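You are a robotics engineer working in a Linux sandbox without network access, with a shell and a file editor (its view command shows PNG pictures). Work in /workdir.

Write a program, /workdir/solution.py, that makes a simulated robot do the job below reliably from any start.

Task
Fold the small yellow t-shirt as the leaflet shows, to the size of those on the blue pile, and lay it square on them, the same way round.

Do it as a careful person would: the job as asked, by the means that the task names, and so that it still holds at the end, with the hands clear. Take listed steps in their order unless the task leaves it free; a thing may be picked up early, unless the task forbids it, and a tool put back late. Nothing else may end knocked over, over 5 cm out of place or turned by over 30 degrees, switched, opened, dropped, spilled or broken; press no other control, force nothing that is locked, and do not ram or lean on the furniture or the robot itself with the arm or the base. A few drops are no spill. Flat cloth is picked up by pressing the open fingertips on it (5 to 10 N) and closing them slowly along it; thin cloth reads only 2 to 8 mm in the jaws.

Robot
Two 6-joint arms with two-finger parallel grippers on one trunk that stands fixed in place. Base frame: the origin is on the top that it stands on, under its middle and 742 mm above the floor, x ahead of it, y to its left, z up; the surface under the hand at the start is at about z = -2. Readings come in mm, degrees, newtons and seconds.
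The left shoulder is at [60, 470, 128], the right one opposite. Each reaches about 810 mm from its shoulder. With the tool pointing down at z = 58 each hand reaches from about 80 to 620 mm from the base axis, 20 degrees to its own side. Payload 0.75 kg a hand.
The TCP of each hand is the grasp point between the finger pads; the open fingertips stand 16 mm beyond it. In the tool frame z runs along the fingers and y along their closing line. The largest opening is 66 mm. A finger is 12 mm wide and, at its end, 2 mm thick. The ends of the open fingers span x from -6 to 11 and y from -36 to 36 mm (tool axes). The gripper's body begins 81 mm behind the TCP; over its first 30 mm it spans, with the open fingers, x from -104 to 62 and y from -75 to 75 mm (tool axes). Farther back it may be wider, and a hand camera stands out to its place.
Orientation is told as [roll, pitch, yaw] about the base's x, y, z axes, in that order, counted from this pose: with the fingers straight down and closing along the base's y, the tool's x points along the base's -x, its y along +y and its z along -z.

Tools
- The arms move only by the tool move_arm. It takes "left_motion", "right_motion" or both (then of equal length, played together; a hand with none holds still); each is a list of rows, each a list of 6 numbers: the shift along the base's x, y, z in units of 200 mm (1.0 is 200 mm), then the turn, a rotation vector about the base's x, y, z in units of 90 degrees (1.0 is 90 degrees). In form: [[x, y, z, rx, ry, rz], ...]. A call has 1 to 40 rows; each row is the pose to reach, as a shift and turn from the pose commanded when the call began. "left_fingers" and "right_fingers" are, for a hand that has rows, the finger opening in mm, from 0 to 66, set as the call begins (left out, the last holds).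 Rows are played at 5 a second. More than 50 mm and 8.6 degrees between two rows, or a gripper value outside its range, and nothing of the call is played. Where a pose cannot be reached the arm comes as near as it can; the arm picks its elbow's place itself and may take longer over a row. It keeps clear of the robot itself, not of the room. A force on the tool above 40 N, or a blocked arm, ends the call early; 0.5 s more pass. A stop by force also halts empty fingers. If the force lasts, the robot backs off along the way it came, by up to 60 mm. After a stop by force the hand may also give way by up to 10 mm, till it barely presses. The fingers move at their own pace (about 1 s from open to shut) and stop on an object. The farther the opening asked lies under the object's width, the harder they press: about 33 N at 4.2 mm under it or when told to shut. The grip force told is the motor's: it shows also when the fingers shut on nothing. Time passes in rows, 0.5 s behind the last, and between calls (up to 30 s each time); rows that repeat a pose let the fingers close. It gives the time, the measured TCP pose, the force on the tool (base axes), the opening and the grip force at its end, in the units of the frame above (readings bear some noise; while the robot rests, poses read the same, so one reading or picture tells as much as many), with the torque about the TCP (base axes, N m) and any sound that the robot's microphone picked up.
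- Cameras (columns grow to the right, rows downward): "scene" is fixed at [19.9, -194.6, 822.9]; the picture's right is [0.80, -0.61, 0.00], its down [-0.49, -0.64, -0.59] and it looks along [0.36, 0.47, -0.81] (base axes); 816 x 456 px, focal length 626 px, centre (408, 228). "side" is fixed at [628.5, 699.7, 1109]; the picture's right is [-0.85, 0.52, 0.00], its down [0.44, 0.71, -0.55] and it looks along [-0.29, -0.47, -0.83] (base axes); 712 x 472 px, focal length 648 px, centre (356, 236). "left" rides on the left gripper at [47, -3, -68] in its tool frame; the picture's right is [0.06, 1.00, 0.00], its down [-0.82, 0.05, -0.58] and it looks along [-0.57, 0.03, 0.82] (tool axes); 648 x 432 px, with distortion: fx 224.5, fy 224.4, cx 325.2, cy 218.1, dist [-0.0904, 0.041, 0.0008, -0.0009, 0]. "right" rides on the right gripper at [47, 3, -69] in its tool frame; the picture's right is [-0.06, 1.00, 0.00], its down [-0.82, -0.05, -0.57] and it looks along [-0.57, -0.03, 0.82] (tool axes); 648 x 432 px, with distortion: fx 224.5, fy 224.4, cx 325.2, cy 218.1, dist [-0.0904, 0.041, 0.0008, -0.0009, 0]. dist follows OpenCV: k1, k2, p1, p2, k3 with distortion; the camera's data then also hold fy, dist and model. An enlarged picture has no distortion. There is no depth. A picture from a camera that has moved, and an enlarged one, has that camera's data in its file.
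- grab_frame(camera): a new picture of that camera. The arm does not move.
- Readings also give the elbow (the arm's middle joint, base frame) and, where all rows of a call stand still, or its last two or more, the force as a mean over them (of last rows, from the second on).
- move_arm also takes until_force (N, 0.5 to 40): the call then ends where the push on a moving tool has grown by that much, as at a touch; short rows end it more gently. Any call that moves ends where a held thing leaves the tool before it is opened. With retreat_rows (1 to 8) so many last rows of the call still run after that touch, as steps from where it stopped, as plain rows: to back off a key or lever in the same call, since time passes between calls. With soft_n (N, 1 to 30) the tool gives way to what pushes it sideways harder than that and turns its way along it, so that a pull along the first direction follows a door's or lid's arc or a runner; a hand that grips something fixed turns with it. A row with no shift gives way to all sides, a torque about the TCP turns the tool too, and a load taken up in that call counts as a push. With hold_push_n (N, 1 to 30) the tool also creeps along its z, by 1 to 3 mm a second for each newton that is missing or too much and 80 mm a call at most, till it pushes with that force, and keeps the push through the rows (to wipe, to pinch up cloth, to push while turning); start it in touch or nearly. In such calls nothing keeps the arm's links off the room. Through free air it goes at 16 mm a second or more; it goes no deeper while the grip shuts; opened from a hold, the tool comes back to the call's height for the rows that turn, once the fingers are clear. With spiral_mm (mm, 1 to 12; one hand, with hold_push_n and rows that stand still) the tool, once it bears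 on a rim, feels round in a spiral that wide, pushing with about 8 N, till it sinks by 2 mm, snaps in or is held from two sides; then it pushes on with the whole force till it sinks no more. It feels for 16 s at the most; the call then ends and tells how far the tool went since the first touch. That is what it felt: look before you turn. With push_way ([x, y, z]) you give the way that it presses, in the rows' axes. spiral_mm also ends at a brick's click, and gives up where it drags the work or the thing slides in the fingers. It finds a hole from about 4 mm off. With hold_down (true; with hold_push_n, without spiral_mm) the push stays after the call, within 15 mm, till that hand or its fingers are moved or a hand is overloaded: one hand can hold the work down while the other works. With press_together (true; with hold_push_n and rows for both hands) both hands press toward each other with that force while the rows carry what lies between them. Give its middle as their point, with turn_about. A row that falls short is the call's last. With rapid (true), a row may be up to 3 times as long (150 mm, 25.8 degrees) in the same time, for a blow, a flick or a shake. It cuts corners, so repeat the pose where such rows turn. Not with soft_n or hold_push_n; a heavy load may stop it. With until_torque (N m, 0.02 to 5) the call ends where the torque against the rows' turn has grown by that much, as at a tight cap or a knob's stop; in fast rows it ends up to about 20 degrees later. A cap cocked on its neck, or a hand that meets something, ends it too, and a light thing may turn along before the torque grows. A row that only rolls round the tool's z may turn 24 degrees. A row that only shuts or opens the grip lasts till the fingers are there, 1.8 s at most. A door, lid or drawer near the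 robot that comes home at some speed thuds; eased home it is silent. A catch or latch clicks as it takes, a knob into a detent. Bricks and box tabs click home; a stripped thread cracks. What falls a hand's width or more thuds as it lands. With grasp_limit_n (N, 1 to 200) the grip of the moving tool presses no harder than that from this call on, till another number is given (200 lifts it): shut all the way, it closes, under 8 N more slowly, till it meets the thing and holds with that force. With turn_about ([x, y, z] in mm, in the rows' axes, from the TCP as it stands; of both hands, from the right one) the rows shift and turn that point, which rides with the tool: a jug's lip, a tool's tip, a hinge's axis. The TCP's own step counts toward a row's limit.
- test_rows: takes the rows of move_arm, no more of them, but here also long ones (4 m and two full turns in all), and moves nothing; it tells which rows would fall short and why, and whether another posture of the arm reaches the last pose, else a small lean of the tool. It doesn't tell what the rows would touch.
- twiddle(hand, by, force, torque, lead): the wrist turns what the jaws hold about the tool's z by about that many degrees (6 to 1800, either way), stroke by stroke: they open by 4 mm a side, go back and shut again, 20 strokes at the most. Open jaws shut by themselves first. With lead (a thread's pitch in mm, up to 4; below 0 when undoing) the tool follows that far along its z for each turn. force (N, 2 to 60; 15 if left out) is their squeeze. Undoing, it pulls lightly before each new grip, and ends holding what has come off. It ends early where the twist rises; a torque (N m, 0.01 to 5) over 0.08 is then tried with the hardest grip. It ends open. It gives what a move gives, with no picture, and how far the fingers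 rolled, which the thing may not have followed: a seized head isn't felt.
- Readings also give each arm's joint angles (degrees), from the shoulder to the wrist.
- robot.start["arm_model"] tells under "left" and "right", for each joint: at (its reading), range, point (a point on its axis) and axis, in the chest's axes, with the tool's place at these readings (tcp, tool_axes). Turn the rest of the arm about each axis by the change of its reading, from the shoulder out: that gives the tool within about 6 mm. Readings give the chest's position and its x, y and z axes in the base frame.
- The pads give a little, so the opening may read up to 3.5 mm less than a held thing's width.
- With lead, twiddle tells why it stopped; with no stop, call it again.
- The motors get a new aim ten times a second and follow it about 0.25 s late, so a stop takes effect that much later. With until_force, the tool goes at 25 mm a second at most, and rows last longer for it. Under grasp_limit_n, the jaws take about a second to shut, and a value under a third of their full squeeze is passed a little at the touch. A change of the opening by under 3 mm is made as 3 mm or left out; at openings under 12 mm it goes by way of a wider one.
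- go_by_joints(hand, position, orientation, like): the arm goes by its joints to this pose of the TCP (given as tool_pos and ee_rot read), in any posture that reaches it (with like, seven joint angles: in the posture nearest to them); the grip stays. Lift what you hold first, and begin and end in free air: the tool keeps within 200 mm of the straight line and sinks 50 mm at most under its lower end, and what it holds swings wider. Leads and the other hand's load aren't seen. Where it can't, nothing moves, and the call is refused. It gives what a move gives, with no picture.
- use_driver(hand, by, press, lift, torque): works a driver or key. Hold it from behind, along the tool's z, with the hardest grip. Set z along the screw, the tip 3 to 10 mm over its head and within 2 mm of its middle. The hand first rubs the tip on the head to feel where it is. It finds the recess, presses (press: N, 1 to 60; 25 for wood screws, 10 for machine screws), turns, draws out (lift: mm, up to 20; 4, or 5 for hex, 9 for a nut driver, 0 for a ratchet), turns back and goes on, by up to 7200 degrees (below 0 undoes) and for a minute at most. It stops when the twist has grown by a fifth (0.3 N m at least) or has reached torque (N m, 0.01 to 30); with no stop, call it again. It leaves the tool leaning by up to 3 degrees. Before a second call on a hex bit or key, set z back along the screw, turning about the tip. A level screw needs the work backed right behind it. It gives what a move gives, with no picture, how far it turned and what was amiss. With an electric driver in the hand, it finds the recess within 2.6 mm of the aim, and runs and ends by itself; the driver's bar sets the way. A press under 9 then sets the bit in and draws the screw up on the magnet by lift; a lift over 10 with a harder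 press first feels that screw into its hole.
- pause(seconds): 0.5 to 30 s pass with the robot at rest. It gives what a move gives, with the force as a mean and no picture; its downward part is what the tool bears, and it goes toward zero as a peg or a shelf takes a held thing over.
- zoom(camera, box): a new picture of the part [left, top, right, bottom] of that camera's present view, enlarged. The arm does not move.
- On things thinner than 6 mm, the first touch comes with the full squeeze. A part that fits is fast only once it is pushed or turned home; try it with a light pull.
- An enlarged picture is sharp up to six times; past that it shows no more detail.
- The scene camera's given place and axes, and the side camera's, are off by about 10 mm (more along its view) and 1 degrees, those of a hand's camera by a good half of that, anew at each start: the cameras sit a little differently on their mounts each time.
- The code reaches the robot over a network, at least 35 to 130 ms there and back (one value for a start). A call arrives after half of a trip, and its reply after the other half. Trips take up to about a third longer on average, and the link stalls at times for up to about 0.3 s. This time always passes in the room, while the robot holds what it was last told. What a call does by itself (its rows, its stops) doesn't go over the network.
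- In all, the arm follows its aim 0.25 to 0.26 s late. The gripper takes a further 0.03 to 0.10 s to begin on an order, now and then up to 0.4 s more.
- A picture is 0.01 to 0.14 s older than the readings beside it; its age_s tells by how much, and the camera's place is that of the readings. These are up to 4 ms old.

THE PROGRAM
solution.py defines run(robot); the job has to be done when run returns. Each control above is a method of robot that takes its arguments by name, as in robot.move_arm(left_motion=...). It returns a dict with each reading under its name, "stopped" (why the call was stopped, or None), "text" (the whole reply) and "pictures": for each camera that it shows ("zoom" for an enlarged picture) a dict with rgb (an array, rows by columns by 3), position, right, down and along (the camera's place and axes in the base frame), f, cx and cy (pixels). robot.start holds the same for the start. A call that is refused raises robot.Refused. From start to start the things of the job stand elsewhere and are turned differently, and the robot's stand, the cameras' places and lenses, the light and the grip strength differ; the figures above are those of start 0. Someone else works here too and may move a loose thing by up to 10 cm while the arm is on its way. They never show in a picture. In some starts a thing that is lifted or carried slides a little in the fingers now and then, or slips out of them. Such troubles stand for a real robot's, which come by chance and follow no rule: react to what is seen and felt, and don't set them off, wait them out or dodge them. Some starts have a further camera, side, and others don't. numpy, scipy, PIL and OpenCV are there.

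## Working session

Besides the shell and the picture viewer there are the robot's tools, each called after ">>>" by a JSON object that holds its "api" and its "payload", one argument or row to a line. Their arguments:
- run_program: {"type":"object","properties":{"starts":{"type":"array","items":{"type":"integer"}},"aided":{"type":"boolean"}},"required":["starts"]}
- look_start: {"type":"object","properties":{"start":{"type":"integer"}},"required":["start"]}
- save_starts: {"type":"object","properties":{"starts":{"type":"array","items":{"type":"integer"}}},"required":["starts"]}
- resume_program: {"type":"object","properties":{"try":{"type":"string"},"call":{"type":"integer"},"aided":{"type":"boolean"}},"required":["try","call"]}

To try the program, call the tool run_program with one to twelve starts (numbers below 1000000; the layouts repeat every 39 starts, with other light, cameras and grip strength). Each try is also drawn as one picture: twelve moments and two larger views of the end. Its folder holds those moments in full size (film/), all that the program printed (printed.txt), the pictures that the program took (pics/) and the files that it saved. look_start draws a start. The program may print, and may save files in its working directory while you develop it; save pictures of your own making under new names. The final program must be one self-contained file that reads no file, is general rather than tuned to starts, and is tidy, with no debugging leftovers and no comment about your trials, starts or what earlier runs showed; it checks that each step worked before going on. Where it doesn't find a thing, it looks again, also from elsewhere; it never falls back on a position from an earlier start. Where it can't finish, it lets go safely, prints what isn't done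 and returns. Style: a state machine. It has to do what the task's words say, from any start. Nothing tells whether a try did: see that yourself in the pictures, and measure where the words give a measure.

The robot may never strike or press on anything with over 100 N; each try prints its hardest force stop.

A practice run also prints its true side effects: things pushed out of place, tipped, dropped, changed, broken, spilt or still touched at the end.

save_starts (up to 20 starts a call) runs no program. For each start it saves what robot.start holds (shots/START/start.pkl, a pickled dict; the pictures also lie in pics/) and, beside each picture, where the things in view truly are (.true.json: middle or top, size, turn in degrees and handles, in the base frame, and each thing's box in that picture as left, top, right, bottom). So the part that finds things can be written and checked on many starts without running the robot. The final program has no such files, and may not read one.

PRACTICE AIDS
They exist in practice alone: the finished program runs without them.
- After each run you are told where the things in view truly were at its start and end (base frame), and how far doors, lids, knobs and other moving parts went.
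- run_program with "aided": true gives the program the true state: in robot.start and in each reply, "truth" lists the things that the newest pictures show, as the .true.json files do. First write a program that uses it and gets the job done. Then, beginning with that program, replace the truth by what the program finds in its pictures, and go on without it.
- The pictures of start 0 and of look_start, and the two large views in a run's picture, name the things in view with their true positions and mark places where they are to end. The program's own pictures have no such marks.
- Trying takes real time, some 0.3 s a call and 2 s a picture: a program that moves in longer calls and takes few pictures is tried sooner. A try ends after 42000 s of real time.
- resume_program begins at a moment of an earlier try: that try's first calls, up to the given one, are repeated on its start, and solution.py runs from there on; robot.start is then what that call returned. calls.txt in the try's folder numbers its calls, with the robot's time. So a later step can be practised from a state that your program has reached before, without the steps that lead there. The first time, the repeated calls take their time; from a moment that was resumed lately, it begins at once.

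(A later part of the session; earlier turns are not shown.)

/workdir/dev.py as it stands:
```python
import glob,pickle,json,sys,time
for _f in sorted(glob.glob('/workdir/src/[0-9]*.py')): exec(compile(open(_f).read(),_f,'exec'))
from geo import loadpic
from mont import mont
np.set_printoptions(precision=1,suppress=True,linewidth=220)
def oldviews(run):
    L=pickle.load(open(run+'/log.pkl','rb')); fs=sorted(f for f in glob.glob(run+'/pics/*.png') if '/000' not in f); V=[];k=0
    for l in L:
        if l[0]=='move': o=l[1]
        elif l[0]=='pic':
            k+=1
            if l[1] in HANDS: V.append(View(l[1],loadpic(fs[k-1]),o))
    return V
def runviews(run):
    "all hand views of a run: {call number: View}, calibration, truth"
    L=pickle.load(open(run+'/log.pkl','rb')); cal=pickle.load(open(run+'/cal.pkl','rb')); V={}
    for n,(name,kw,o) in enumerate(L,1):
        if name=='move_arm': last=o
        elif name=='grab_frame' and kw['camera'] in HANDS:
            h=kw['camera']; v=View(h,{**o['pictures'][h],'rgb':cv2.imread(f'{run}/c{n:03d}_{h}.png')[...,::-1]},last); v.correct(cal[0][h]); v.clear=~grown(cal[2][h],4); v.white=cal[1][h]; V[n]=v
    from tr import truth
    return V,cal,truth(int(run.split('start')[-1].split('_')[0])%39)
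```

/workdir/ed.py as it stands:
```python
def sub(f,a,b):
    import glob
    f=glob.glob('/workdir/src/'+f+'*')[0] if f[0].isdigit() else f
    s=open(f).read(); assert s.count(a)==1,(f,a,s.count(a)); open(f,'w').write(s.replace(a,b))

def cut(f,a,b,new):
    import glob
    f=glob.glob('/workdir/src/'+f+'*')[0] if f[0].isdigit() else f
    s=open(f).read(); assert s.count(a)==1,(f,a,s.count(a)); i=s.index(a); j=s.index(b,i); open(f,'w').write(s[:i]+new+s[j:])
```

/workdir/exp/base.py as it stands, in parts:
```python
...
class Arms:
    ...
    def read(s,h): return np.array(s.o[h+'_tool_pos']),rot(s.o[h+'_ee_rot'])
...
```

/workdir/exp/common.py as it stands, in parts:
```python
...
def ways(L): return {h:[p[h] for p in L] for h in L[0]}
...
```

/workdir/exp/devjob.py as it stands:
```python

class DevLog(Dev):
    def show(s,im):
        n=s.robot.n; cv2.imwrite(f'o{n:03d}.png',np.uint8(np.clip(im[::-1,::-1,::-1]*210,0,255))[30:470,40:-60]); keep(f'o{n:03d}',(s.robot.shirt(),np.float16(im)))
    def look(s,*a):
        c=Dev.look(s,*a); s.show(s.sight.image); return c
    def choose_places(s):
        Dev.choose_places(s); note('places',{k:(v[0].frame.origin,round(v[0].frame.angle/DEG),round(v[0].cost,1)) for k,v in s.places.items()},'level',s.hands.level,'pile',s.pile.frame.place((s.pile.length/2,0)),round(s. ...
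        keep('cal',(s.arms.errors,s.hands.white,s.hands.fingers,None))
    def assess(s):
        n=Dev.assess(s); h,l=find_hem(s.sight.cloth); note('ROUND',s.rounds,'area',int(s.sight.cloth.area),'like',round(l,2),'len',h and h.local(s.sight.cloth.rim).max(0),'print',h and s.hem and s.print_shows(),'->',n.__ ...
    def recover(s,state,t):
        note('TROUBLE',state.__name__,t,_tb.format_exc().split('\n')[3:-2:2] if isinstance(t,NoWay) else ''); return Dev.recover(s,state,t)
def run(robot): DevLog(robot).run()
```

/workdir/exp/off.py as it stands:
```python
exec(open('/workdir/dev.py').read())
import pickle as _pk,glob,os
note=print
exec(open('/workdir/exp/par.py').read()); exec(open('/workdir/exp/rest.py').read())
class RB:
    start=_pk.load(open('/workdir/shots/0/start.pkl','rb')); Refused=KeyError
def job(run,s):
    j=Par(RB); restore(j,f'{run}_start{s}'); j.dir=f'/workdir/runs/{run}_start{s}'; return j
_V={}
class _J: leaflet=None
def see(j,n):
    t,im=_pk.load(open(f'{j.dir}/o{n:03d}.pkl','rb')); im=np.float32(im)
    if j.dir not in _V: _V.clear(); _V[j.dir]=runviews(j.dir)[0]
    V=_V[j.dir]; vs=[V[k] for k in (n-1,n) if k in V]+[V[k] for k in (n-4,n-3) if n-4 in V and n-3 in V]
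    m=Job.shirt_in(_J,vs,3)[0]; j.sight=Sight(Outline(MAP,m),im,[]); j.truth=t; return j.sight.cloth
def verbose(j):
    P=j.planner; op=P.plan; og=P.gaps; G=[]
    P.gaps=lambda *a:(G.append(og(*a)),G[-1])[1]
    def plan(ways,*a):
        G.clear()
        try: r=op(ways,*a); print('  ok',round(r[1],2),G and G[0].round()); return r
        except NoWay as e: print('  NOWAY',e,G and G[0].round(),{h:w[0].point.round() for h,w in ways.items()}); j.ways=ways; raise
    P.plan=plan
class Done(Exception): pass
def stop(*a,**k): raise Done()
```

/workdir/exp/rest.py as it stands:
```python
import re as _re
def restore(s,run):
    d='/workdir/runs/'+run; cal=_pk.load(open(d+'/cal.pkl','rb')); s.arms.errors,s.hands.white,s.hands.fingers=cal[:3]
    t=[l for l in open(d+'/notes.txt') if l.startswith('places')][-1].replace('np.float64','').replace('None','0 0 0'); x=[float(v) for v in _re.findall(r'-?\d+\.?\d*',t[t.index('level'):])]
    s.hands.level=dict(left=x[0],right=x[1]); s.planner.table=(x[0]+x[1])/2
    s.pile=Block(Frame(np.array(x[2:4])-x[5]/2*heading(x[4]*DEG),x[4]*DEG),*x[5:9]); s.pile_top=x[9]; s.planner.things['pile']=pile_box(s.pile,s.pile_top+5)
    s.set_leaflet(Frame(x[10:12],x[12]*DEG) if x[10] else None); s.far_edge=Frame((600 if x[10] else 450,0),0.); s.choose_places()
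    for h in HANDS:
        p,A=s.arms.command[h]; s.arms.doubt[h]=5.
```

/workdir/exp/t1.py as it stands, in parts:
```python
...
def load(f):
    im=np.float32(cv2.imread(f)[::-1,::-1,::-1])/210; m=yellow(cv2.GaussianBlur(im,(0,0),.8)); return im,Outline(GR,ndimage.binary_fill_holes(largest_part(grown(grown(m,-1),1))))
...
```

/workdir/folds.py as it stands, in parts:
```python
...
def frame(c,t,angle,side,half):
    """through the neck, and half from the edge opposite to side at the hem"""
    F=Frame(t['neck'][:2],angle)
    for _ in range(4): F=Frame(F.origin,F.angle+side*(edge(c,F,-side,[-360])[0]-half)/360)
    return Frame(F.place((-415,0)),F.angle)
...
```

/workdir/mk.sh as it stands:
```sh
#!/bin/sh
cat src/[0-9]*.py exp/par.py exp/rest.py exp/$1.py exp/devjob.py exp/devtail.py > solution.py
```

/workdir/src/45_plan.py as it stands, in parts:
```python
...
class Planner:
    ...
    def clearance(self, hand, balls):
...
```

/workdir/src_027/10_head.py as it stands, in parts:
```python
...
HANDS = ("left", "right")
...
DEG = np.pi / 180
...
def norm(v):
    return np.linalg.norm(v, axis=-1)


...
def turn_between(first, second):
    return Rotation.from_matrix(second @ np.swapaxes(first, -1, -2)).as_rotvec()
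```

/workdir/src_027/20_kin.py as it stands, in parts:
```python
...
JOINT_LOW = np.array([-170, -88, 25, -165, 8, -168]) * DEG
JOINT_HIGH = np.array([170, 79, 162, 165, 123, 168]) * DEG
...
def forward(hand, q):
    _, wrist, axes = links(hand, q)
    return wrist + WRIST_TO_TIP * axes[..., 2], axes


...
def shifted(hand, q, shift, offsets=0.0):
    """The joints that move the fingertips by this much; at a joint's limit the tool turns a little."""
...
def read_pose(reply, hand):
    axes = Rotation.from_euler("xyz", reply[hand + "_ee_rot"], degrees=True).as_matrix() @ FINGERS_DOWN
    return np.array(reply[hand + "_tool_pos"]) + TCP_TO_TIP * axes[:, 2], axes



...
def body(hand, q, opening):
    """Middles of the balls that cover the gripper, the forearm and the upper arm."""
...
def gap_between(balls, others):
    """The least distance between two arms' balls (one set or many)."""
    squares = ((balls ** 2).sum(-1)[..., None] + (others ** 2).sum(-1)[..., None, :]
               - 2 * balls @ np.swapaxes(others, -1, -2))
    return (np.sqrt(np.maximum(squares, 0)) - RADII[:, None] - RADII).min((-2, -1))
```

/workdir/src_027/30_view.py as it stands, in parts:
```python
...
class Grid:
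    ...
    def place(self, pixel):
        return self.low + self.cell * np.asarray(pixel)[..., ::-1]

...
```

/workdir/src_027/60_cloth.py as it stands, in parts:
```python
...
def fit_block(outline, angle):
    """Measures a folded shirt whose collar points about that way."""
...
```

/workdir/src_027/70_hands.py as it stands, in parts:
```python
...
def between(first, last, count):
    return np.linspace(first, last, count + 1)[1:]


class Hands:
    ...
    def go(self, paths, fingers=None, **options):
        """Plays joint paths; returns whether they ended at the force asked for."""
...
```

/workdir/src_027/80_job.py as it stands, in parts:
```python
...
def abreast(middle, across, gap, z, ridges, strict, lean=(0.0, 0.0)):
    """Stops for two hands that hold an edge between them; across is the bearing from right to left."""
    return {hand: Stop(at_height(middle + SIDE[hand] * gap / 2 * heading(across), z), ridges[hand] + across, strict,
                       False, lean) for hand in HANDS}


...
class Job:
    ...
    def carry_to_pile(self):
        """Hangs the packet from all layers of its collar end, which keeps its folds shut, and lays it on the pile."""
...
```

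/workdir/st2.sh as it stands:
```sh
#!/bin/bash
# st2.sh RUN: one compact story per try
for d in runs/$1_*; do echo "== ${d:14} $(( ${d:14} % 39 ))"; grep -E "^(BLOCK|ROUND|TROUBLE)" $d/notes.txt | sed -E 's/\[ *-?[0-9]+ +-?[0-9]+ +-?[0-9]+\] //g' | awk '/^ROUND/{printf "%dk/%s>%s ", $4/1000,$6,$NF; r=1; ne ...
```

```bash
cd /workdir && PYTHONPATH=. python3 - <<'E'
from ed import sub
sub('70','''    def settle(self, goals, rounds=2):''','''    def eased_apart(self, postures, points):
        """Both hands' joints near these postures, with the fingertips at the points and room between the arms."""
        first = np.concatenate([shifted(hand, q, point - forward(hand, q)[0]) for hand, q, point in zip(HANDS, postures, points)])
        low, high = np.tile(JOINT_LOW, 2), np.tile(JOINT_HIGH, 2)

        def misfit(x):
            arms = list(zip(HANDS, x.reshape(2, 6)))
            gap = min(gap_between(*(body(hand, q - as_read * self.arms.errors[hand][:6], 10) for hand, q in arms))
                      for as_read in (False, True))
            room = np.array([self.planner.clearance(hand, body(hand, q, 10)) for hand, q in arms])
            return np.r_[np.ravel([forward(hand, q)[0] for hand, q in arms]) - np.ravel(points), 25 * (x - first),
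                         0.5 * max(0, 18 - gap), np.maximum(0, 5 - room)]

        return least_squares(misfit, np.clip(first, low, high), bounds=(low, high), max_nfev=12).x.reshape(2, 6)

    def settle(self, goals, rounds=2):''')
sub('80','''        for begin, end, step in ((0, 10, 45), (10, 17, 30)):
            hands.go({hand: [shifted(hand, q, stop.point - forward(hand, q)[0])
                             for q, stop in zip(path[begin:end], ways[hand][begin:])]
                      for hand, path in paths.items()}, step=step)
''','''        paths = np.stack([hands.eased_apart([paths[hand][k] for hand in HANDS], [ways[hand][k].point for hand in HANDS])
                          for k in range(17)], 1)
        for begin, end, step in ((0, 10, 45), (10, 17, 30)):
            hands.go(dict(zip(HANDS, paths[:, begin:end])), step=step)
''')
E
./mk.sh e15 >/dev/null; cat > /tmp/q15.py <<'E'
exec(open('/workdir/exp/off.py').read())
import re,time
want=set(map(int,sys.argv[1:]))
for d in sorted(glob.glob('runs/02[4-7]_*')):
    s=int(d[14:])
    if want and s%39 not in want: continue
    T=open(d+'/notes.txt').read(); L=pickle.load(open(d+'/log.pkl','rb'))
    for m in re.finditer(r'#(\d+) pic right\n.*\nBLOCK packet \[.*\] (\S+) \[.*carry_to_pile',T):
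        j=job(d[5:8],s); j.planner.swivel_offset={h:j.arms.errors[h][0] for h in HANDS}
        j.packet=fit_block(see(j,int(m[1])),float(m[2])*DEG); P={}; G=[]
        n=int(m[1])
        while 'hold_push_n' not in L[n][1]: n+=1
        def pinch(p,*a):
            P.update({h:q[1:] for h,q in p.items()}); j.arms.reply=L[n][2]; j.arms.command={h:read_pose(L[n][2],h) for h in HANDS}; G.append(time.time()); return P
        j.hands.pinch=pinch; j.hands.go=lambda p,**k:G.append(p); j.hands.settle=lambda *a:0; j.hands.let_uncurl=stop
        try: j.carry_to_pile()
        except NoWay: print(s,s%39,'NOWAY'); continue
        except Done: pass
        Q={h:np.r_[G[1][h],G[2][h]] for h in HANDS}; fine={h:np.linspace(Q[h][:-1],Q[h][1:],8) for h in HANDS}
        print(s,s%39,'%.1fs'%(time.time()-G[0]),'read',np.int_(gap_between(*(body(h,fine[h]-j.arms.errors[h][:6],8) for h in HANDS)).min(0)),'room',[int(j.planner.clearance(h,body(h,fine[h],8)).min()) for h in HANDS],
          'turn',[int(norm(turn_between(forward(h,P[h])[1],forward(h,Q[h])[1])).max()/DEG) for h in HANDS],'handgap',np.int_(norm(forward('left',Q['left'])[0]-forward('right',Q['right'])[0]))[[0,9,10,16]])
E
python3 /tmp/q15.py 2>&1 | cut -c1-250
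```

```text
1443 0 0.2s read [35 30 34 37 50 52 51 51 28 28 28 29 30 31 33 46] room [43, 34] turn [0, 0] handgap [122 122 122 122]
1444 1 0.2s read [40 40 41 34 23 22 24 30 36 35 35 28 29 48 28 27] room [34, 11] turn [0, 0] handgap [122 122 122 122]
1444 1 0.2s read [36 36 37 40 42 41 39 39 36 36 35 35 35 49 48 28] room [37, 8] turn [0, 0] handgap [122 122 122 122]
1445 2 0.3s read [61 50 52 55 55 58 47 47 35 35 35 41 41 21 21 17] room [27, 37] turn [0, 0] handgap [122 122 122 122]
1445 2 0.2s read [45 41 48 51 53 53 43 43 35 34 35 37 37 38 50 36] room [24, 32] turn [0, 0] handgap [122 122 122 122]
1448 5 0.5s read [20 20 20 21 23 28 24 27 22 23 25 16 16 23 23 48] room [1, 37] turn [2, 1] handgap [122 120 121 122]
1448 5 0.5s read [38 40 43 24 23 19 17 27 22 22 23 16 16 24 24 49] room [0, 32] turn [4, 1] handgap [122 119 120 122]
1451 8 0.2s read [30 29 33 48 48 49 51 53 44 44 43 42 41 40 40 39] room [44, 15] turn [0, 0] handgap [122 122 122 122]
1452 9 0.5s read [62 46 43 36 36 42 20 20 18 20 20 20 19 19 20 23] room [44, 44] turn [0, 0] handgap [122 122 122 122]
1455 12 0.2s read [56 63 66 59 47 45 47 48 41 41 38 39 39 39 39 37] room [52, 41] turn [0, 0] handgap [122 122 122 122]
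1459 16 0.2s read [22 21 22 27 27 28 55 76 87 87 87 88 89 89 95 86] room [17, 15] turn [0, 0] handgap [122 122 122 122]
1459 16 0.2s read [47 42 49 49 51 58 59 79 69 69 64 65 66 80 64 64] room [20, 33] turn [0, 0] handgap [125 125 125 125]
1463 20 0.2s read [53 58 64 54 36 35 30 30 33 34 34 35 48 49 53 54] room [39, 35] turn [0, 0] handgap [122 122 122 122]
1463 20 0.2s read [73 74 77 65 52 39 33 32 35 35 35 36 49 49 49 52] room [39, 30] turn [0, 0] handgap [122 122 122 122]
1467 24 0.7s read [75 77 83 70 46 46 45 45 10 16 11 14 16 16 16 17] room [4, 34] turn [2, 5] handgap [123 122 122 122]
1484 2 0.2s read [58 54 61 64 65 65 54 54 46 45 45 45 26 25 25 26] room [35, 26] turn [0, 0] handgap [129 129 129 129]
1486 4 0.4s read [36 36 36 21 16 15 16 15 29 30 30 34 33 33 33 33] room [14, 37] turn [1, 0] handgap [122 122 122 122]
1492 10 0.3s read [61 65 70 58 42 41 26 26 10 14 18 20 27 28 30 34] room [2, 7] turn [6, 2] handgap [124 123 122 123]
1493 11 0.2s read [51 51 53 56 54 53 54 74 51 51 63 58 57 57 56 56] room [41, 4] turn [0, 0] handgap [122 122 122 122]
1495 13 0.2s read [45 45 45 46 44 43 44 34 31 30 30 30 46 46 46 52] room [48, 43] turn [0, 0] handgap [122 122 122 122]
1495 13 0.2s read [47 46 46 47 45 44 44 45 31 30 29 30 46 46 46 52] room [48, 36] turn [0, 0] handgap [122 122 122 122]
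1499 17 0.3s read [62 50 51 40 40 41 35 36 51 35 34 19 19 19 19 20] room [22, 13] turn [0, 0] handgap [122 122 122 122]
1499 17 0.3s read [52 47 53 54 55 43 35 37 51 35 34 19 19 20 20 20] room [27, 17] turn [0, 0] handgap [122 122 122 122]
1504 22 0.2s read [49 48 49 51 51 42 42 47 50 49 50 67 68 68 72 70] room [44, 34] turn [0, 0] handgap [122 122 122 122]
1516 34 0.2s read [53 50 56 58 60 60 59 59 31 31 32 32 33 39 40 41] room [38, 33] turn [0, 0] handgap [122 122 122 122]
1520 38 0.2s read [53 52 52 43 42 44 46 66 50 49 49 50 50 50 51 51] room [43, 30] turn [0, 0] handgap [122 122 122 122]
1521 0 0.2s read [27 27 32 48 48 51 52 53 41 41 42 44 45 46 48 69] room [43, 19] turn [0, 0] handgap [122 122 122 122]
1523 2 0.4s read [50 44 52 55 56 59 47 47 37 36 37 40 23 22 22 23] room [41, 29] turn [1, 0] handgap [122 122 122 122]
1524 3 0.2s read [19 17 22 49 57 59 59 59 27 27 28 29 29 30 31 31] room [53, 29] turn [0, 0] handgap [123 122 122 122]
1528 7 0.2s read [18 19 20 26 30 30 29 30 31 30 30 31 38 37 37 37] room [22, 28] turn [0, 0] handgap [122 122 122 122]
1529 8 0.2s read [52 56 60 50 41 42 44 60 35 33 28 27 26 24 23 21] room [12, 22] turn [0, 0] handgap [122 122 122 122]
1530 9 0.2s read [65 47 43 34 33 32 33 22 21 20 20 20 20 20 21 25] room [44, 45] turn [0, 0] handgap [122 122 122 122]
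1530 9 0.2s read [54 36 32 35 34 33 35 24 23 22 22 23 23 23 23 27] room [44, 45] turn [0, 0] handgap [125 125 125 125]
1548 27 0.2s read [20 23 23 28 28 29 29 30 38 37 38 38 38 39 39 40] room [44, 42] turn [0, 0] handgap [124 123 123 124]
1550 29 0.6s read [63 49 48 48 50 51 40 32 17 17 16 16 17 17 16 11] room [15, 22] turn [1, 0] handgap [122 122 122 122]
1552 31 0.6s read [59 67 75 74 43 43 44 45 17 16 17 17 17 17 17 17] room [18, 31] turn [0, 0] handgap [122 122 122 122]
1555 34 0.2s read [43 41 47 48 51 53 53 51 25 25 25 26 33 34 35 36] room [47, 35] turn [0, 0] handgap [122 122 122 122]
1567 7 0.4s read [11 16 34 36 27 27 27 28 40 29 29 30 36 38 42 41] room [7, 9] turn [1, 0] handgap [123 122 122 122]
1567 7 0.2s read [20 21 23 28 32 32 32 33 43 29 28 29 37 37 38 45] room [9, 6] turn [0, 0] handgap [122 122 122 122]
1569 9 0.2s read [47 50 39 26 20 18 20 18 21 20 20 19 19 19 19 24] room [44, 45] turn [0, 0] handgap [122 122 122 122]
1574 14 0.2s read [29 29 30 33 31 30 31 26 26 30 46 45 45 61 61 65] room [40, 35] turn [0, 0] handgap [122 122 122 122]
1585 25 0.2s read [76 77 80 56 45 44 42 37 32 32 37 38 45 45 45 45] room [16, 27] turn [0, 0] handgap [122 122 122 122]
1588 28 0.4s read [50 55 58 49 36 36 27 27 21 21 20 19 20 31 30 30] room [11, 17] turn [0, 0] handgap [122 122 122 122]
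1592 32 0.3s read [52 52 51 43 32 31 31 31 15 16 17 32 24 23 23 24] room [13, 36] turn [1, 1] handgap [122 122 122 122]
1593 33 0.6s read [34 36 38 22 17 17 16  2 15 14 15 16 16 17 17 17] room [5, 11] turn [1, 2] handgap [124 122 122 123]
1593 33 0.7s read [27 28 29 22 16 15 16  1 16 10 14 16 16 16 17 25] room [12, 15] turn [2, 2] handgap [123 122 122 122]
1594 34 0.2s read [57 54 60 62 64 64 64 64 36 36 36 37 38 45 46 47] room [37, 38] turn [0, 0] handgap [122 122 122 122]
1595 35 0.2s read [18 21 44 67 66 66 39 30 18 17 18 29 30 33 51 53] room [24, 34] turn [0, 0] handgap [122 122 122 122]
1595 35 0.2s read [49 49 49 50 48 46 48 52 61 61 61 74 75 78 86 86] room [29, 44] turn [0, 0] handgap [122 122 122 122]
1597 37 0.2s read [70 66 70 70 72 70 71 90 78 77 75 76 76 78 78 78] room [29, 42] turn [0, 0] handgap [122 122 122 122]
```

```bash
cd /workdir && grep -n "def along_polyline" -A8 src/*.py; PYTHONPATH=. python3 - <<'E'
from ed import sub,cut
cut('80','''        begin, end = frame.place((0.3 * hang, off)), pile.place(touch)
''','''        for share in np.linspace(0, 1, 8):
''','''        for point, across in zip(round_the_mast(frame.place((0.3 * hang, off)), pile.place(touch), 7), between(first, last, 7)):
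            stops.append(abreast(point, across, gap, high, ridges, 2.0, -0.5 * pile.along))
''')
sub('80','np.r_[np.zeros(9), np.linspace(0, 1, 8)]','np.r_[np.zeros(11), np.linspace(0, 1, 8)]')
sub('80','for k in range(17)], 1)','for k in range(19)], 1)')
sub('80','((0, 10, 45), (10, 17, 30))','((0, 12, 45), (12, 19, 30))')
sub('80','''def by_hand(stops):''','''def round_the_mast(begin, end, count):
    """Evenly spaced points on a way for the middle between the hands that passes ahead of the robot's mast."""
    x, y = np.linspace(begin, end, 60).T
    x = np.where(abs(y) < 210, np.maximum(x, 150 * np.sqrt(abs(1 - (y / 210) ** 2))), x)
    gone = np.r_[0, np.cumsum(np.hypot(np.diff(x), np.diff(y)))]
    return np.column_stack([np.interp(between(0, gone[-1], count), gone, part) for part in (x, y)])


def by_hand(stops):''')
E
./mk.sh e15 >/dev/null; python3 /tmp/q15.py 2>&1 | cut -c1-250; grep -n "carry_stops\|carry_to_pile" exp/par.py exp/devjob.py chain.py
```

```text
src/60_cloth.py:27:def along_polyline(corners, step):
src/60_cloth.py-28-    corners = np.asarray(corners, float)
src/60_cloth.py-29-    return np.concatenate([np.linspace(a, b, 1 + int(norm(a - b) / step), endpoint=False)
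src/60_cloth.py-30-                           for a, b in zip(corners, corners[1:])])
src/60_cloth.py-31-
src/60_cloth.py-32-
src/60_cloth.py-33-def both_sides(half):
src/60_cloth.py-34-    half = np.atleast_2d(half)
src/60_cloth.py-35-    return np.r_[half, half * [1, -1]]
1443 0 0.2s read [35 37 47 49 51 53 52 51 50 50 28 28 28 29 30 31 33 46] room [43, 34] turn [0, 0] handgap [122 122 122 122]
1444 1 0.2s read [40 40 41 34 34 33 35 36 37 37 36 35 35 28 29 48 28 27] room [34, 11] turn [0, 0] handgap [122 122 122 122]
1444 1 0.2s read [36 36 37 40 41 41 42 34 34 39 36 36 35 35 35 49 48 28] room [37, 8] turn [0, 0] handgap [122 122 122 122]
1445 2 0.3s read [41 31 33 41 39 40 40 39 39 47 35 35 35 41 41 21 21 17] room [27, 37] turn [0, 0] handgap [122 122 122 122]
1445 2 0.2s read [45 41 48 55 54 56 55 55 43 43 35 34 35 37 37 38 50 36] room [24, 32] turn [0, 0] handgap [122 122 122 122]
1448 5 0.5s read [20 20 20 22 22 28 28 28 24 24 22 23 25 16 16 23 23 48] room [1, 37] turn [2, 1] handgap [122 122 122 122]
1448 5 0.5s read [38 40 43 23 23 28 28 28 25 25 22 22 23 16 16 24 24 49] room [0, 32] turn [4, 1] handgap [122 122 122 122]
1451 8 0.2s read [30 29 33 56 50 50 50 51 52 53 44 44 43 42 41 40 40 39] room [44, 15] turn [0, 0] handgap [122 122 122 122]
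1452 9 0.5s read [62 46 43 36 36 43 43 44 20 18 20 20 20 20 19 19 20 23] room [44, 44] turn [0, 0] handgap [122 122 122 122]
1455 12 0.2s read [56 63 66 59 59 59 59 47 40 40 41 41 38 39 39 39 39 37] room [52, 41] turn [0, 0] handgap [122 122 122 122]
1459 16 0.2s read [22 21 20 26 26 27 26 34 59 79 87 87 87 88 89 89 95 86] room [17, 15] turn [0, 0] handgap [122 122 122 122]
1459 16 0.2s read [47 42 49 50 51 58 59 59 60 80 69 69 64 65 66 80 64 64] room [20, 33] turn [0, 0] handgap [125 125 125 125]
1463 20 0.2s read [53 58 64 54 49 49 37 30 30 36 33 34 34 35 48 49 53 54] room [39, 35] turn [0, 0] handgap [122 122 122 122]
1463 20 0.2s read [73 74 77 65 52 50 51 40 40 37 35 35 35 36 49 49 49 52] room [39, 30] turn [0, 0] handgap [122 122 122 122]
1467 24 0.6s read [75 77 83 71 65 64 64 64 45 45  8 16 11 14 16 16 16 17] room [4, 34] turn [2, 5] handgap [123 122 122 122]
1484 2 0.2s read [58 54 61 69 66 67 67 66 54 54 46 45 45 45 26 25 25 26] room [35, 26] turn [0, 0] handgap [129 129 129 129]
1486 4 0.2s read [49 51 56 59 46 32 32 32 24 24 29 30 30 34 33 33 33 33] room [14, 31] turn [0, 0] handgap [122 122 122 122]
1492 10 0.4s read [61 65 70 58 55 54 41 26 16 16 10 14 18 20 27 28 30 34] room [2, 7] turn [6, 2] handgap [124 123 123 122]
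1493 11 0.2s read [51 51 53 56 54 53 54 54 54 79 51 51 63 58 57 57 56 56] room [41, 4] turn [0, 0] handgap [122 122 122 122]
1495 13 0.2s read [45 45 45 46 44 43 44 44 44 34 31 30 30 30 46 46 46 52] room [48, 43] turn [0, 0] handgap [122 122 122 122]
1495 13 0.2s read [47 46 46 47 45 44 44 44 44 45 31 30 29 30 46 46 46 52] room [48, 36] turn [0, 0] handgap [122 122 122 122]
1499 17 0.3s read [62 50 51 53 54 53 45 36 36 36 22 22 34 19 19 19 19 20] room [22, 13] turn [1, 0] handgap [122 122 122 122]
1499 17 0.3s read [52 47 53 54 55 56 45 36 36 51 51 35 34 19 19 20 20 20] room [27, 17] turn [0, 0] handgap [122 122 122 122]
1504 22 0.4s read [15 10 15 19 19 26 24 24 18 11 18 15 16 17 16 17 22 25] room [44, 35] turn [0, 1] handgap [122 122 122 122]
1516 34 0.2s read [53 50 56 58 60 63 63 62 62 61 31 31 32 32 33 39 40 41] room [38, 33] turn [0, 0] handgap [122 122 122 122]
1520 38 0.2s read [39 39 39 43 63 62 62 62 62 63 50 49 49 50 50 50 51 51] room [43, 30] turn [0, 0] handgap [122 122 122 122]
1521 0 0.2s read [27 27 32 48 48 51 51 52 52 53 41 41 42 44 45 46 48 69] room [43, 19] turn [0, 0] handgap [122 122 122 122]
1523 2 0.4s read [50 44 52 60 58 59 59 47 46 46 37 36 37 40 23 22 22 23] room [41, 29] turn [1, 0] handgap [122 122 122 122]
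1524 3 0.2s read [19 17 22 36 36 37 38 38 38 39 27 27 28 29 29 30 31 31] room [53, 29] turn [0, 0] handgap [123 122 122 122]
1528 7 0.3s read [18 19 24 40 30 19 18 20 32 16 15 17 30 27 26 26 26 27] room [21, 36] turn [2, 3] handgap [122 122 122 122]
1529 8 0.2s read [52 56 60 51 41 41 42 43 45 48 35 33 28 27 26 24 23 21] room [12, 22] turn [0, 0] handgap [122 122 122 122]
1530 9 0.2s read [65 47 43 34 33 33 33 33 23 20 21 20 20 20 20 20 21 25] room [44, 45] turn [0, 0] handgap [122 122 122 122]
1530 9 0.2s read [54 36 32 42 35 34 34 35 25 22 23 22 22 23 23 23 23 27] room [44, 45] turn [0, 0] handgap [125 125 125 125]
1548 27 0.2s read [20 23 23 28 28 29 29 29 30 30 38 37 38 38 38 39 39 40] room [44, 42] turn [0, 0] handgap [124 123 123 123]
1550 29 0.5s read [63 49 48 48 50 48 52 53 40 32 17 17 16 16 17 17 16 11] room [15, 22] turn [1, 0] handgap [122 122 122 122]
1552 31 0.5s read [59 67 75 92 64 43 43 44 44 45 17 16 17 17 17 17 17 17] room [18, 31] turn [0, 0] handgap [122 122 122 122]
1555 34 0.2s read [43 41 47 48 50 53 53 53 53 53 25 25 25 26 33 34 35 36] room [47, 35] turn [0, 0] handgap [122 122 122 122]
1567 7 0.3s read [11 16 34 39 40 27 27 28 38 37 40 29 29 30 36 38 42 41] room [7, 9] turn [1, 0] handgap [123 122 122 122]
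1567 7 0.2s read [20 21 26 42 32 21 20 21 22 17 17 29 28 29 37 37 38 45] room [9, 6] turn [1, 1] handgap [122 122 122 122]
1569 9 0.2s read [47 50 39 39 50 46 45 45 23 19 21 20 20 19 19 19 19 24] room [44, 45] turn [0, 0] handgap [122 122 122 122]
1574 14 0.2s read [29 29 30 33 31 30 30 21 21 26 26 30 46 45 45 61 61 65] room [40, 35] turn [0, 0] handgap [122 122 122 122]
1585 25 0.3s read [41 42 45 36 31 28 27 26 20 21 32 32 37 38 45 45 45 45] room [16, 27] turn [0, 0] handgap [122 122 122 122]
1588 28 0.3s read [50 55 58 49 36 34 36 27 27 38 21 21 20 19 20 31 30 30] room [11, 17] turn [0, 0] handgap [122 122 122 122]
1592 32 0.3s read [33 32 32 35 26 24 25 25 26 23 11 17 17 32 24 23 23 24] room [25, 36] turn [0, 0] handgap [122 122 122 122]
1593 33 0.5s read [34 36 38 34 27 26 27 23 21 17 15 14 15 16 16 17 17 17] room [5, 11] turn [1, 2] handgap [124 123 123 122]
1593 33 0.5s read [27 28 29 34 29 29 30 22 15 16 17 10 14 16 16 16 17 25] room [11, 15] turn [1, 2] handgap [123 122 122 122]
1594 34 0.2s read [57 54 60 64 67 64 67 66 66 66 36 36 36 37 38 45 46 47] room [37, 38] turn [0, 0] handgap [122 122 122 122]
1595 35 0.2s read [18 21 44 67 67 67 66 40 17 14 17 17 18 29 30 33 51 53] room [24, 34] turn [0, 1] handgap [122 122 122 122]
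1595 35 0.2s read [30 33 34 38 38 38 38 25 17 14 17 17 17 29 29 33 50 52] room [24, 44] turn [0, 1] handgap [122 122 122 122]
1597 37 0.2s read [70 66 70 70 72 72 77 70 71 90 78 77 75 76 76 78 78 78] room [29, 42] turn [0, 0] handgap [122 122 122 122]
```

```bash
cd /workdir && grep -n -B8 -A6 -E "force|TROUBLE" runs/027_start1595/notes.txt | grep -v "pic " | cut -c1-250 | head -90; ./st2.sh 027 | tail -16 | cut -c1-600
```

```text
73-  truth own [[383, 154, 14], [273, 130, -4], [442, 89, -5], [318, 472, -5]] neck [339.0, 277.0, -4.0] open 0.39 top 36.0 {}
74-ROUND 2 area 54780 like 0.05 len [162.5 223.2] print True -> spread_by_ends
75-#67 91.6s/272 rows 9 l:[317 462  38] F[-0.2  0.1  0.8] w36.1/0 r:[326  44  36] F[1.2 0.7 0.9] w35.7/0 
76-#68 93.1s/280 rows 4 l:[320 461  -1] F[ 0.5 -0.9  1.1] w36.1/0 r:[329  49  -4] F[ 1.2  2.3 10.4] w35.7/0 
77-#69 93.9s/289 rows 1 l:[320 462  -3] F[1.1 0.9 2.6] w36.1/1 
78-#70 94.7s/296 rows 1 l:[321 461  -3] F[-1.1 -0.7 10.7] w36.5/1 
79-#71 100.3s/372 rows 1 l:[320 461  -3] F[1.5 0.  6. ] w3.0/33 r:[326  47  -3] F[1.1 3.  6. ] w5.7/4 
80-#72 103.6s/408 rows 13 l:[557 291 362] F[-3.8  1.3 -3.2] w3.0/33 r:[457 -97 357] F[-1.8 -0.3 -3.1] w3.4/33 
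81:#73 105.4s/423 rows 4 l:[572 298 358] F[ 2.3 -1.8  1.6] w3.0/33 r:[ 458 -116  370] F[-3.5 -3.2 -3.8] w3.4/33 stopped in row 3 (right hand): the force on the tool changed by as muc
82-#74 106.3s/430 rows 1 l:[575 300 353] F[ 1.3 -0.2 -0.1] w3.0/33 r:[ 458 -118  369] F[2.7 4.1 2.6] w3.4/33 
83:#75 108.5s/449 rows 3 l:[586 308 364] F[-3.9 -0.8 -3.5] w3.0/33 r:[ 468 -130  354] F[0.4 1.7 1. ] w3.4/33 stopped in row 3 (left hand): the force on the tool changed by as much
84-#76 109.4s/456 rows 1 l:[587 310 364] F[-0.4 -2.5  0.9] w3.0/33 r:[ 469 -129  342] F[5.  6.6 4.2] w3.4/33 
85-#77 113.0s/496 rows 12 l:[251 409  12] F[-4.1 -1.4 -0.7] w2.7/33 r:[130 -39  17] F[-0.3  2.8  0.8] w3.4/33 
86-#78 113.8s/505 rows 1 l:[255 408   6] F[-2.3 -2.   0.7] w2.7/33 r:[131 -38   8] F[-0.5 -1.2  2.3] w3.4/33 
87-#79 119.5s/557 rows 1 l:[257 408   6] F[-1.6  1.6  0.8] w29.6/0 r:[131 -39   6] F[-0.9 -1.1  0.9] w30.4/0 
88-#80 120.7s/569 rows 3 l:[258 409  66] F[-0.2  0.1 -1.8] w29.6/0 r:[131 -43  51] F[-0.5  0.5 -1.7] w30.4/0 
89-#81 122.5s/574 rows 6 l:[239 223 370] F[-1.7  2.6 -3.4] w65.7/0 r:[ 230 -163  355] F[ 0.1  0.1 -2.1] w66.1/0 
--
119-#107 159.2s/807 rows 7 l:[257 414  40] F[-0.6  0.3  1.7] w36.1/0 r:[286 -39  44] F[1.5 1.2 1. ] w36.1/0 
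120-#108 160.7s/814 rows 4 l:[260 411   0] F[ 1.  -0.1  1.8] w36.1/0 r:[291 -29  -2] F[-0.3  0.7  1.5] w36.1/0 
121-#109 161.5s/823 rows 1 l:[260 410  -1] F[0.6 0.5 1.5] w36.1/0 r:[291 -28  -3] F[0.2 1.  6.1] w36.1/0 
122-#110 162.3s/828 rows 1 l:[259 411  -2] F[0.6 0.3 3.3] w36.1/0 
123-#111 163.2s/833 rows 1 l:[260 410  -5] F[-0.2  0.   2.5] w36.1/0 
124-#112 164.1s/839 rows 1 l:[259 410  -5] F[-4.   1.8 12.9] w36.5/1 
125-#113 165.7s/855 rows 1 l:[256 410  -6] F[ 0.6 -2.8  3.6] w2.7/33 r:[291 -28  -3] F[0.5 1.1 6.6] w3.0/33 
126-#114 168.9s/891 rows 13 l:[561 302 364] F[-3.4  1.4 -4. ] w2.7/33 r:[ 451 -106  340] F[ 0.6  1.3 -1.2] w3.0/33 
127:#115 170.3s/903 rows 3 l:[570 302 358] F[ 3.5 -0.8  3.6] w2.7/33 r:[ 456 -112  344] F[-0.4 -1.3  0.4] w3.0/33 stopped in row 2 (right hand): the force on the tool changed by as muc
128-#116 171.1s/909 rows 1 l:[572 305 354] F[ 4.3 -1.5  2.7] w2.7/33 r:[ 456 -112  332] F[4.5 4.6 3.2] w3.0/33 
129:#117 172.8s/924 rows 3 l:[582 311 355] F[ 4.9 -1.   3.5] w2.7/32 r:[ 465 -124  337] F[1.4 1.3 1.8] w3.0/33 stopped in row 3 (left hand): the force on the tool changed by as much
130-#118 173.8s/932 rows 1 l:[583 314 352] F[ 5.4 -2.1  2.9] w2.7/33 r:[ 464 -125  324] F[4.8 5.7 3. ] w3.0/33 
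131:#119 175.2s/943 rows 2 l:[583 314 364] F[ 3.3 -1.4  2.9] w2.7/32 r:[ 468 -129  329] F[0.9 0.5 0.4] w3.0/33 stopped in row 2 (left hand): the force on the tool changed by as much
132-#120 176.1s/950 rows 1 l:[586 320 360] F[ 3.  -1.4  2.7] w2.7/33 r:[ 467 -130  317] F[4.8 4.4 3.8] w3.0/33 
133-#121 179.9s/990 rows 14 l:[254 414  14] F[-2.6  0.3  0.3] w2.3/34 r:[128 -47   9] F[-1.  -3.1 -0.6] w3.0/33 
134-#122 180.7s/1000 rows 1 l:[256 411   7] F[-2.4  0.9  0.6] w2.3/33 r:[129 -42   6] F[-1.3 -3.6  0.1] w3.0/33 
135-#123 181.5s/1009 rows 1 l:[259 409   4] F[-2.1  1.7  0.3] w2.3/33 
136-#124 182.8s/1022 rows 1 l:[260 409   4] F[-2.1  0.7  0.2] w30.4/0 r:[129 -42   6] F[-1.6 -4.2 -0.1] w30.0/0 
137-#125 184.0s/1030 rows 3 l:[260 410  64] F[-0.1  0.2 -2.8] w30.4/0 r:[131 -43  53] F[ 0.  -0.3 -2.8] w30.0/0 
--
297-#259 409.5s/2548 rows 9 l:[306 472  43] F[ 0.4 -0.1  1. ] w36.1/0 r:[389  44  35] F[0.8 0.3 2.1] w36.1/0 
298-#260 410.9s/2554 rows 4 l:[314 469   4] F[ 0.  -0.9  1. ] w36.1/0 r:[392  52  -2] F[1.2 1.1 7.2] w36.1/0 
299-#261 411.8s/2560 rows 1 l:[314 468   1] F[ 0.6 -0.6  1.7] w36.1/0 
300-#262 412.6s/2566 rows 1 l:[314 468  -1] F[0.6 0.9 1.3] w36.1/0 
301-#263 413.4s/2572 rows 1 l:[314 468  -2] F[0.3 0.3 1.2] w36.1/0 
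302-#264 414.3s/2578 rows 1 l:[315 469  -3] F[ 0.  -1.9  6.4] w36.1/1 
303-#265 419.9s/2618 rows 1 l:[315 469  -4] F[ 1.6 -1.4  6.3] w4.2/5 r:[389  51  -2] F[3.8 7.  7.9] w4.2/33 
304-#266 423.1s/2645 rows 13 l:[558 300 363] F[-4.1  1.3 -3.5] w3.8/4 r:[ 455 -106  355] F[1.9 2.2 0.1] w4.2/34 
305:#267 424.6s/2659 rows 4 l:[568 302 360] F[ 0.7 -0.3 -0.2] w3.8/4 r:[ 454 -121  371] F[-4.8 -3.  -5.7] w4.2/33 stopped in row 3 (right hand): the force on the tool changed by as muc
306-#268 425.5s/2665 rows 1 l:[569 306 360] F[ 1.7 -2.   1.5] w3.8/4 r:[ 454 -123  372] F[2.1 2.  2.5] w4.2/33 
307:#269 426.9s/2676 rows 3 l:[575 308 363] F[ 1.7 -1.4  1.5] w3.8/4 r:[ 458 -128  363] F[ 0.7 -0.1 -0.2] w4.2/33 stopped in row 3 (right hand): the force on the tool changed by as muc
308-#270 427.8s/2682 rows 1 l:[575 311 360] F[ 2.5 -2.9  2.3] w3.8/3 r:[ 458 -128  354] F[5.5 4.1 3.8] w4.2/33 
309:#271 429.2s/2691 rows 2 l:[580 311 359] F[ 2.6 -2.6  2.7] w3.8/4 r:[ 461 -132  354] F[1.9 1.4 1.4] w4.2/33 stopped in row 2 (left hand): the force on the tool changed by as much
310-#272 430.0s/2697 rows 1 l:[582 315 354] F[ 4.  -3.5  3.2] w3.8/4 r:[ 461 -131  344] F[4.9 4.8 3.5] w4.2/33 
311-#273 433.5s/2726 rows 12 l:[251 416  17] F[-2.2 -0.6  0.1] w3.4/4 r:[130 -42  15] F[1.1 2.9 1.1] w4.2/33 
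312-#274 434.4s/2733 rows 1 l:[255 412   7] F[-1.7  0.3 -0.4] w3.4/4 r:[129 -41   8] F[0.  0.1 1.4] w4.2/33 
313-#275 435.2s/2741 rows 1 l:[257 410   4] F[-2.7  0.3  0.4] w3.4/4 
314-#276 436.4s/2751 rows 1 l:[260 409   4] F[-2.3  0.7 -0.8] w29.6/0 r:[129 -41   7] F[-1.  -1.4  0.3] w30.0/0 
315-#277 437.6s/2757 rows 3 l:[259 409  64] F[-0.7 -0.1 -1.7] w29.6/0 r:[129 -47  53] F[-0.8  0.2 -1.4] w30.0/0 
--
322-  truth own [[400, 256, -4], [256, 367, 1], [313, 89, -3], [336, -23, -3]] neck [108.0, -40.0, 1.0] open 0.56 top 27.0 {}
323-ROUND 9 area 76563 like 0.71 len [408.8 230.8] print False -> lay_by_hem
324-#284 446.7s/2767 rows 10 l:[186 224  40] F[ 1.7 -0.4  1.9] w35.7/0 r:[327 -13  43] F[1.3 1.4 1.2] w36.1/0 
325-#285 448.1s/2774 rows 4 l:[189 220   0] F[-0.7 -0.2  4.1] w35.7/0 r:[330  -4  -2] F[0.7 1.6 1.2] w36.1/0 
326-#286 448.9s/2781 rows 1 l:[189 219  -1] F[-0.2  0.1 10. ] w35.3/0 r:[330  -3  -3] F[0.7 0.2 7.8] w35.7/0 
327-#287 454.6s/2844 rows 1 l:[189 221  -1] F[ 1.2 -3.7  5.7] w7.6/3 r:[329  -5  -3] F[ 0.  -0.7  6.7] w3.0/33 
328-#288 458.1s/2875 rows 14 l:[542 233 363] F[-3.3  1.4 -3.5] w3.8/28 r:[467 -43 365] F[-3.6 -2.8 -3.7] w3.0/32 
329:#289 460.1s/2889 rows 8 l:[553 243 362] F[ 2.  -3.1  2.9] w3.8/29 r:[469 -61 357] F[1.7 3.  2.2] w3.0/33 stopped in row 3 (left hand): the force on the tool changed by as much
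330-#290 460.9s/2894 rows 1 l:[554 246 359] F[ 2.7 -3.8  2.4] w4.2/28 r:[471 -59 341] F[5.8 7.4 4.7] w3.0/33 
331-#291 464.3s/2923 rows 11 l:[234 337  14] F[ 1.9 -3.9  0.3] w3.8/28 r:[153  28  18] F[1.2 2.9 0.9] w3.0/33 
332-#292 465.1s/2932 rows 1 l:[237 335  11] F[-0.9  0.1  0.6] w3.8/28 r:[151  29  11] F[1.7 3.2 1.6] w3.0/33 
333-#293 466.3s/2942 rows 1 l:[237 336  11] F[-1.3  1.8  0.7] w30.0/0 r:[150  29   9] F[-0.1  0.7  0.4] w30.0/0 
334-#294 467.6s/2948 rows 3 l:[235 338  70] F[ 0.5 -0.1 -1. ] w30.0/0 r:[148  22  48] F[ 0.1 -0.3 -1.8] w30.0/0 
335-#295 470.0s/2949 rows 9 l:[237 225 369] F[-0.2  2.7 -2.6] w65.7/0 r:[ 230 -164  356] F[ 0.4 -0.5 -2.2] w66.1/0 
--
362-  truth own [[356, 225, 5], [264, 382, 8], [492, 189, -4], [134, -48, 19]] neck [339.0, -3.0, 0.0] open 0.61 top 33.0 {}
363-ROUND 11 area 88661 like 0.57 len [396.6 158.6] print False -> spread_by_ends
364-#320 503.2s/3079 rows 9 l:[477 189  36] F[ 0.4 -0.6  0.8] w36.1/0 r:[134 -25  45] F[0.8 0.8 1.8] w36.1/0 
365-#321 504.8s/3085 rows 4 l:[482 185  -3] F[-1.5  1.1 10.4] w36.1/1 r:[135 -17   0] F[0.2 1.1 1.3] w36.1/0 
366-#322 505.6s/3090 rows 1 r:[135 -17  -2] F[0.  0.7 2.1] w36.1/0 
367-#323 506.4s/3097 rows 1 r:[134 -16  -4] F[-0.5  0.2  5.4] w36.1/0 
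368-#324 508.4s/3113 rows 1 l:[482 185  -3] F[ 0.5 -0.4  4.4] w3.0/33 r:[135 -16  -4] F[0.1 0.7 7.2] w4.6/33 
369-#325 511.7s/3140 rows 13 l:[565 285 353] F[ 4.8 -1.8  3.5] w3.0/33 r:[451 -98 357] F[-0.7 -0.8 -0.6] w4.6/32 
370:#326 513.8s/3155 rows 4 l:[577 303 362] F[-3.8  0.7 -3.2] w3.0/33 r:[ 464 -120  349] F[-2.4 -2.2 -4.1] w4.6/33 stopped in row 4 (right hand): the force on the tool changed by as muc
371-#327 514.6s/3159 rows 1 l:[578 305 362] F[-0.8  0.5 -1. ] w3.0/33 r:[ 465 -120  339] F[5.6 4.9 3.3] w4.6/33 
372-#328 515.9s/3169 rows 2 l:[592 312 363] F[ 1.7 -1.9  2.2] w3.0/33 r:[ 468 -130  346] F[-1.2  0.7 -3.1] w4.6/33 
373-#329 519.3s/3200 rows 12 l:[255 406  12] F[-2.9  0.1 -0.8] w3.0/34 r:[130 -40  19] F[0.8 2.5 1.3] w4.6/33 
374-#330 520.1s/3207 rows 1 l:[255 406   6] F[-2.5 -0.6 -0.1] w3.0/33 r:[129 -39  11] F[0.3 0.9 1.3] w4.6/33 
375-#331 521.0s/3214 rows 1 r:[132 -39   7] F[0.2 2.  1.5] w4.6/33 
376-#332 526.6s/3246 rows 1 l:[256 407   6] F[-2.1  0.8  1. ] w30.0/0 r:[132 -39   6] F[-0.3  0.4  0.5] w30.4/0 
--
399-ROUND 13 area 64946 like 0.29 len [333.3 134.8] print True -> spread_by_ends
29k/0.0>rope 54k/0.05>ends 74k/0.14>ends 64k/0.23>ends 109k/0.99>hem 133k/0.94>fold_side 
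   packet [325 100] 171.2 [235 170   5  15] carry_to_pile
   laid [2 0] -1.9 [224 174   4   4] collar 40 [67] uncurl
   laid [ 1 -1] -1.9 [219 173   3   3] collar 36 [46] take_off
53k/0.0>rope 56k/0.0>ends 76k/0.71>hem 61k/0.72>ends 88k/0.57>ends 103k/0.98>turn_over 64k/0.29>ends 88k/0.53>ends 104k/0.99>hem 135k/0.97>fold_side 
   packet [331  39] -172.8 [233 170   3   7] carry_to_pile
   laid [ 2 -4] -0.9 [214 170   1   2] collar 10 [46] uncurl
   laid [ 1 -1] -3.5 [217 169   1   3] collar -4 [45] square_up
   laid [ 1 -2] -3.3 [215 167   2   3] collar -4 [45] take_off
49k/0.01>ends 74k/0.09>finish 
== 1597 37
29k/0.0>rope 52k/0.0>ends 107k/0.9>hem 143k/0.98>fold_side 
   packet [244 -19] -2.3 [232 180   2   4] carry_to_pile
   laid [ 12 -14] 7.5 [214 178   2   4] collar 10 [42] uncurl
   laid [ 11 -14] 7.2 [213 179   2   5] collar 0 [40] square_up
   laid [ 1 -3] 2.8 [214 174   2   3] collar -2 [41] finish
```

```bash
cd /workdir && cat > /tmp/q16.py <<'E'
import pickle,glob,sys,numpy as np
for d in sorted(glob.glob('runs/%s_*'%sys.argv[1])):
    L=pickle.load(open(d+'/log.pkl','rb'))
    for n,(nm,kw,o) in enumerate(L,1):
        if nm=='move_arm':
            F=max(np.linalg.norm(o[h+'_ft_force']) for h in ('left','right'))
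            if (o['stopped'] and 'changed by as much' not in o['stopped']) or F>26: print(d[5:],n,round(F),(o['stopped'] or '')[:160])
E
python3 /tmp/q16.py 027; python3 - <<'E'
import pickle
L=pickle.load(open('/workdir/runs/027_start1595/log.pkl','rb'))
print({o['stopped'][20:] for nm,kw,o in L if o.get('stopped')})
E
ls runs/027_start1595 | grep -v "^[co][0-9]"; grep -i -n "force" runs/027_start1595/calls.txt | head -3 | cut -c1-300
```

```text
027_start1588 203 3 stopped in row 14 (left hand): the held thing left the tool; the commanded pose is now the measured one
027_start1595 382 15 stopped in row 1 (left hand): the force on the tool passed its limit at 45 N (the readings are from after the stop); the commanded pose is now the measured one
{'ft hand): the force on the tool passed its limit at 45 N (the readings are from after the stop); the commanded pose is now the measured one', "ft hand): the force on the tool changed by as much as was asked; the commanded pose now lies on the row's line, as far along as the tool got", "ght hand): the force on the tool changed by as much as was asked; the commanded pose now lies on the row's line, as far along as the tool got"}
cal.pkl
calls.txt
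film
film.png
log.pkl
notes.txt
pics
printed.txt
solution.py
```

```bash
cd /workdir && grep -n -B8 -A6 "^#382 " runs/027_start1595/notes.txt | cut -c1-200; for r in 024 025 026; do python3 /tmp/q16.py $r; done | cut -c1-170
```

```text
424-ROUND 14 area 88506 like 0.53 len [439.8 150.7] print True -> spread_by_ends
425-#375 598.0s/3547 rows 8 l:[250 409  40] F[1.2 0.4 1. ] w36.1/0 r:[384 -37  41] F[0.1 0.8 0.5] w36.1/0 
426-#376 599.5s/3551 rows 4 l:[255 404   1] F[1.1 0.6 1.7] w36.1/0 r:[390 -31  -4] F[0.6 2.2 1. ] w36.1/0 
427-#377 600.4s/3557 rows 1 l:[255 404   0] F[ 0.1 -0.6  1.1] w36.1/0 r:[391 -30  -4] F[ 1.4 -0.2  6.2] w36.1/0 
428-#378 601.2s/3561 rows 1 l:[256 404  -2] F[ 0.6 -0.4  1.7] w36.1/0 
429-#379 602.0s/3566 rows 1 l:[255 404  -4] F[0.7 0.8 0.5] w36.1/0 
430-#380 602.8s/3570 rows 1 l:[255 404  -5] F[-0.2 -0.4  4.1] w36.1/0 
431-#381 603.7s/3575 rows 1 l:[255 404  -6] F[-1.9  0.3 12.6] w36.5/1 
432:#382 604.6s/3581 rows 1 l:[252 403  -6] F[-4.7  0.8 13.7] w2.3/33 r:[391 -29  -4] F[-0.2  0.   2.9] w4.9/2 stopped in row 1 (left hand): the force on the tool passed its limit a
433-   !! stops so far: 1, the hardest at 45 N
434-#383 605.5s/3586 rows 1 l:[252 403  -5] F[ 2.2 -1.3  8.4] w2.3/33 r:[391 -29  -4] F[0.5 0.2 3.1] w3.4/33 
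435-   !! stops so far: 1, the hardest at 45 N
436-#384 609.0s/3609 rows 14 l:[567 299 359] F[-0.9  0.1 -0.4] w2.3/32 r:[ 458 -100  345] F[3.4 2.2 0. ] w3.0/33 
437-   !! stops so far: 1, the hardest at 45 N
438-#385 610.2s/3616 rows 3 l:[571 299 354] F[ 3.3 -0.8  3.2] w2.3/33 r:[ 460 -102  345] F[0.5 0.4 0.5] w3.0/33 stopped in row 1 (left hand): the force on the tool changed by as much
025_start1484 193 2 stopped in row 5 (right hand): the held thing left the tool; the commanded pose is now the measured one
025_start1489 414 27 stopped in row 1 (left hand): the force on the tool passed its limit at 50 N (the readings are from after the stop); the commanded pose is now the me
025_start1520 186 1 stopped in row 9 (right hand): the arm was blocked (upper arm on something outside); the commanded pose is now the measured one
```

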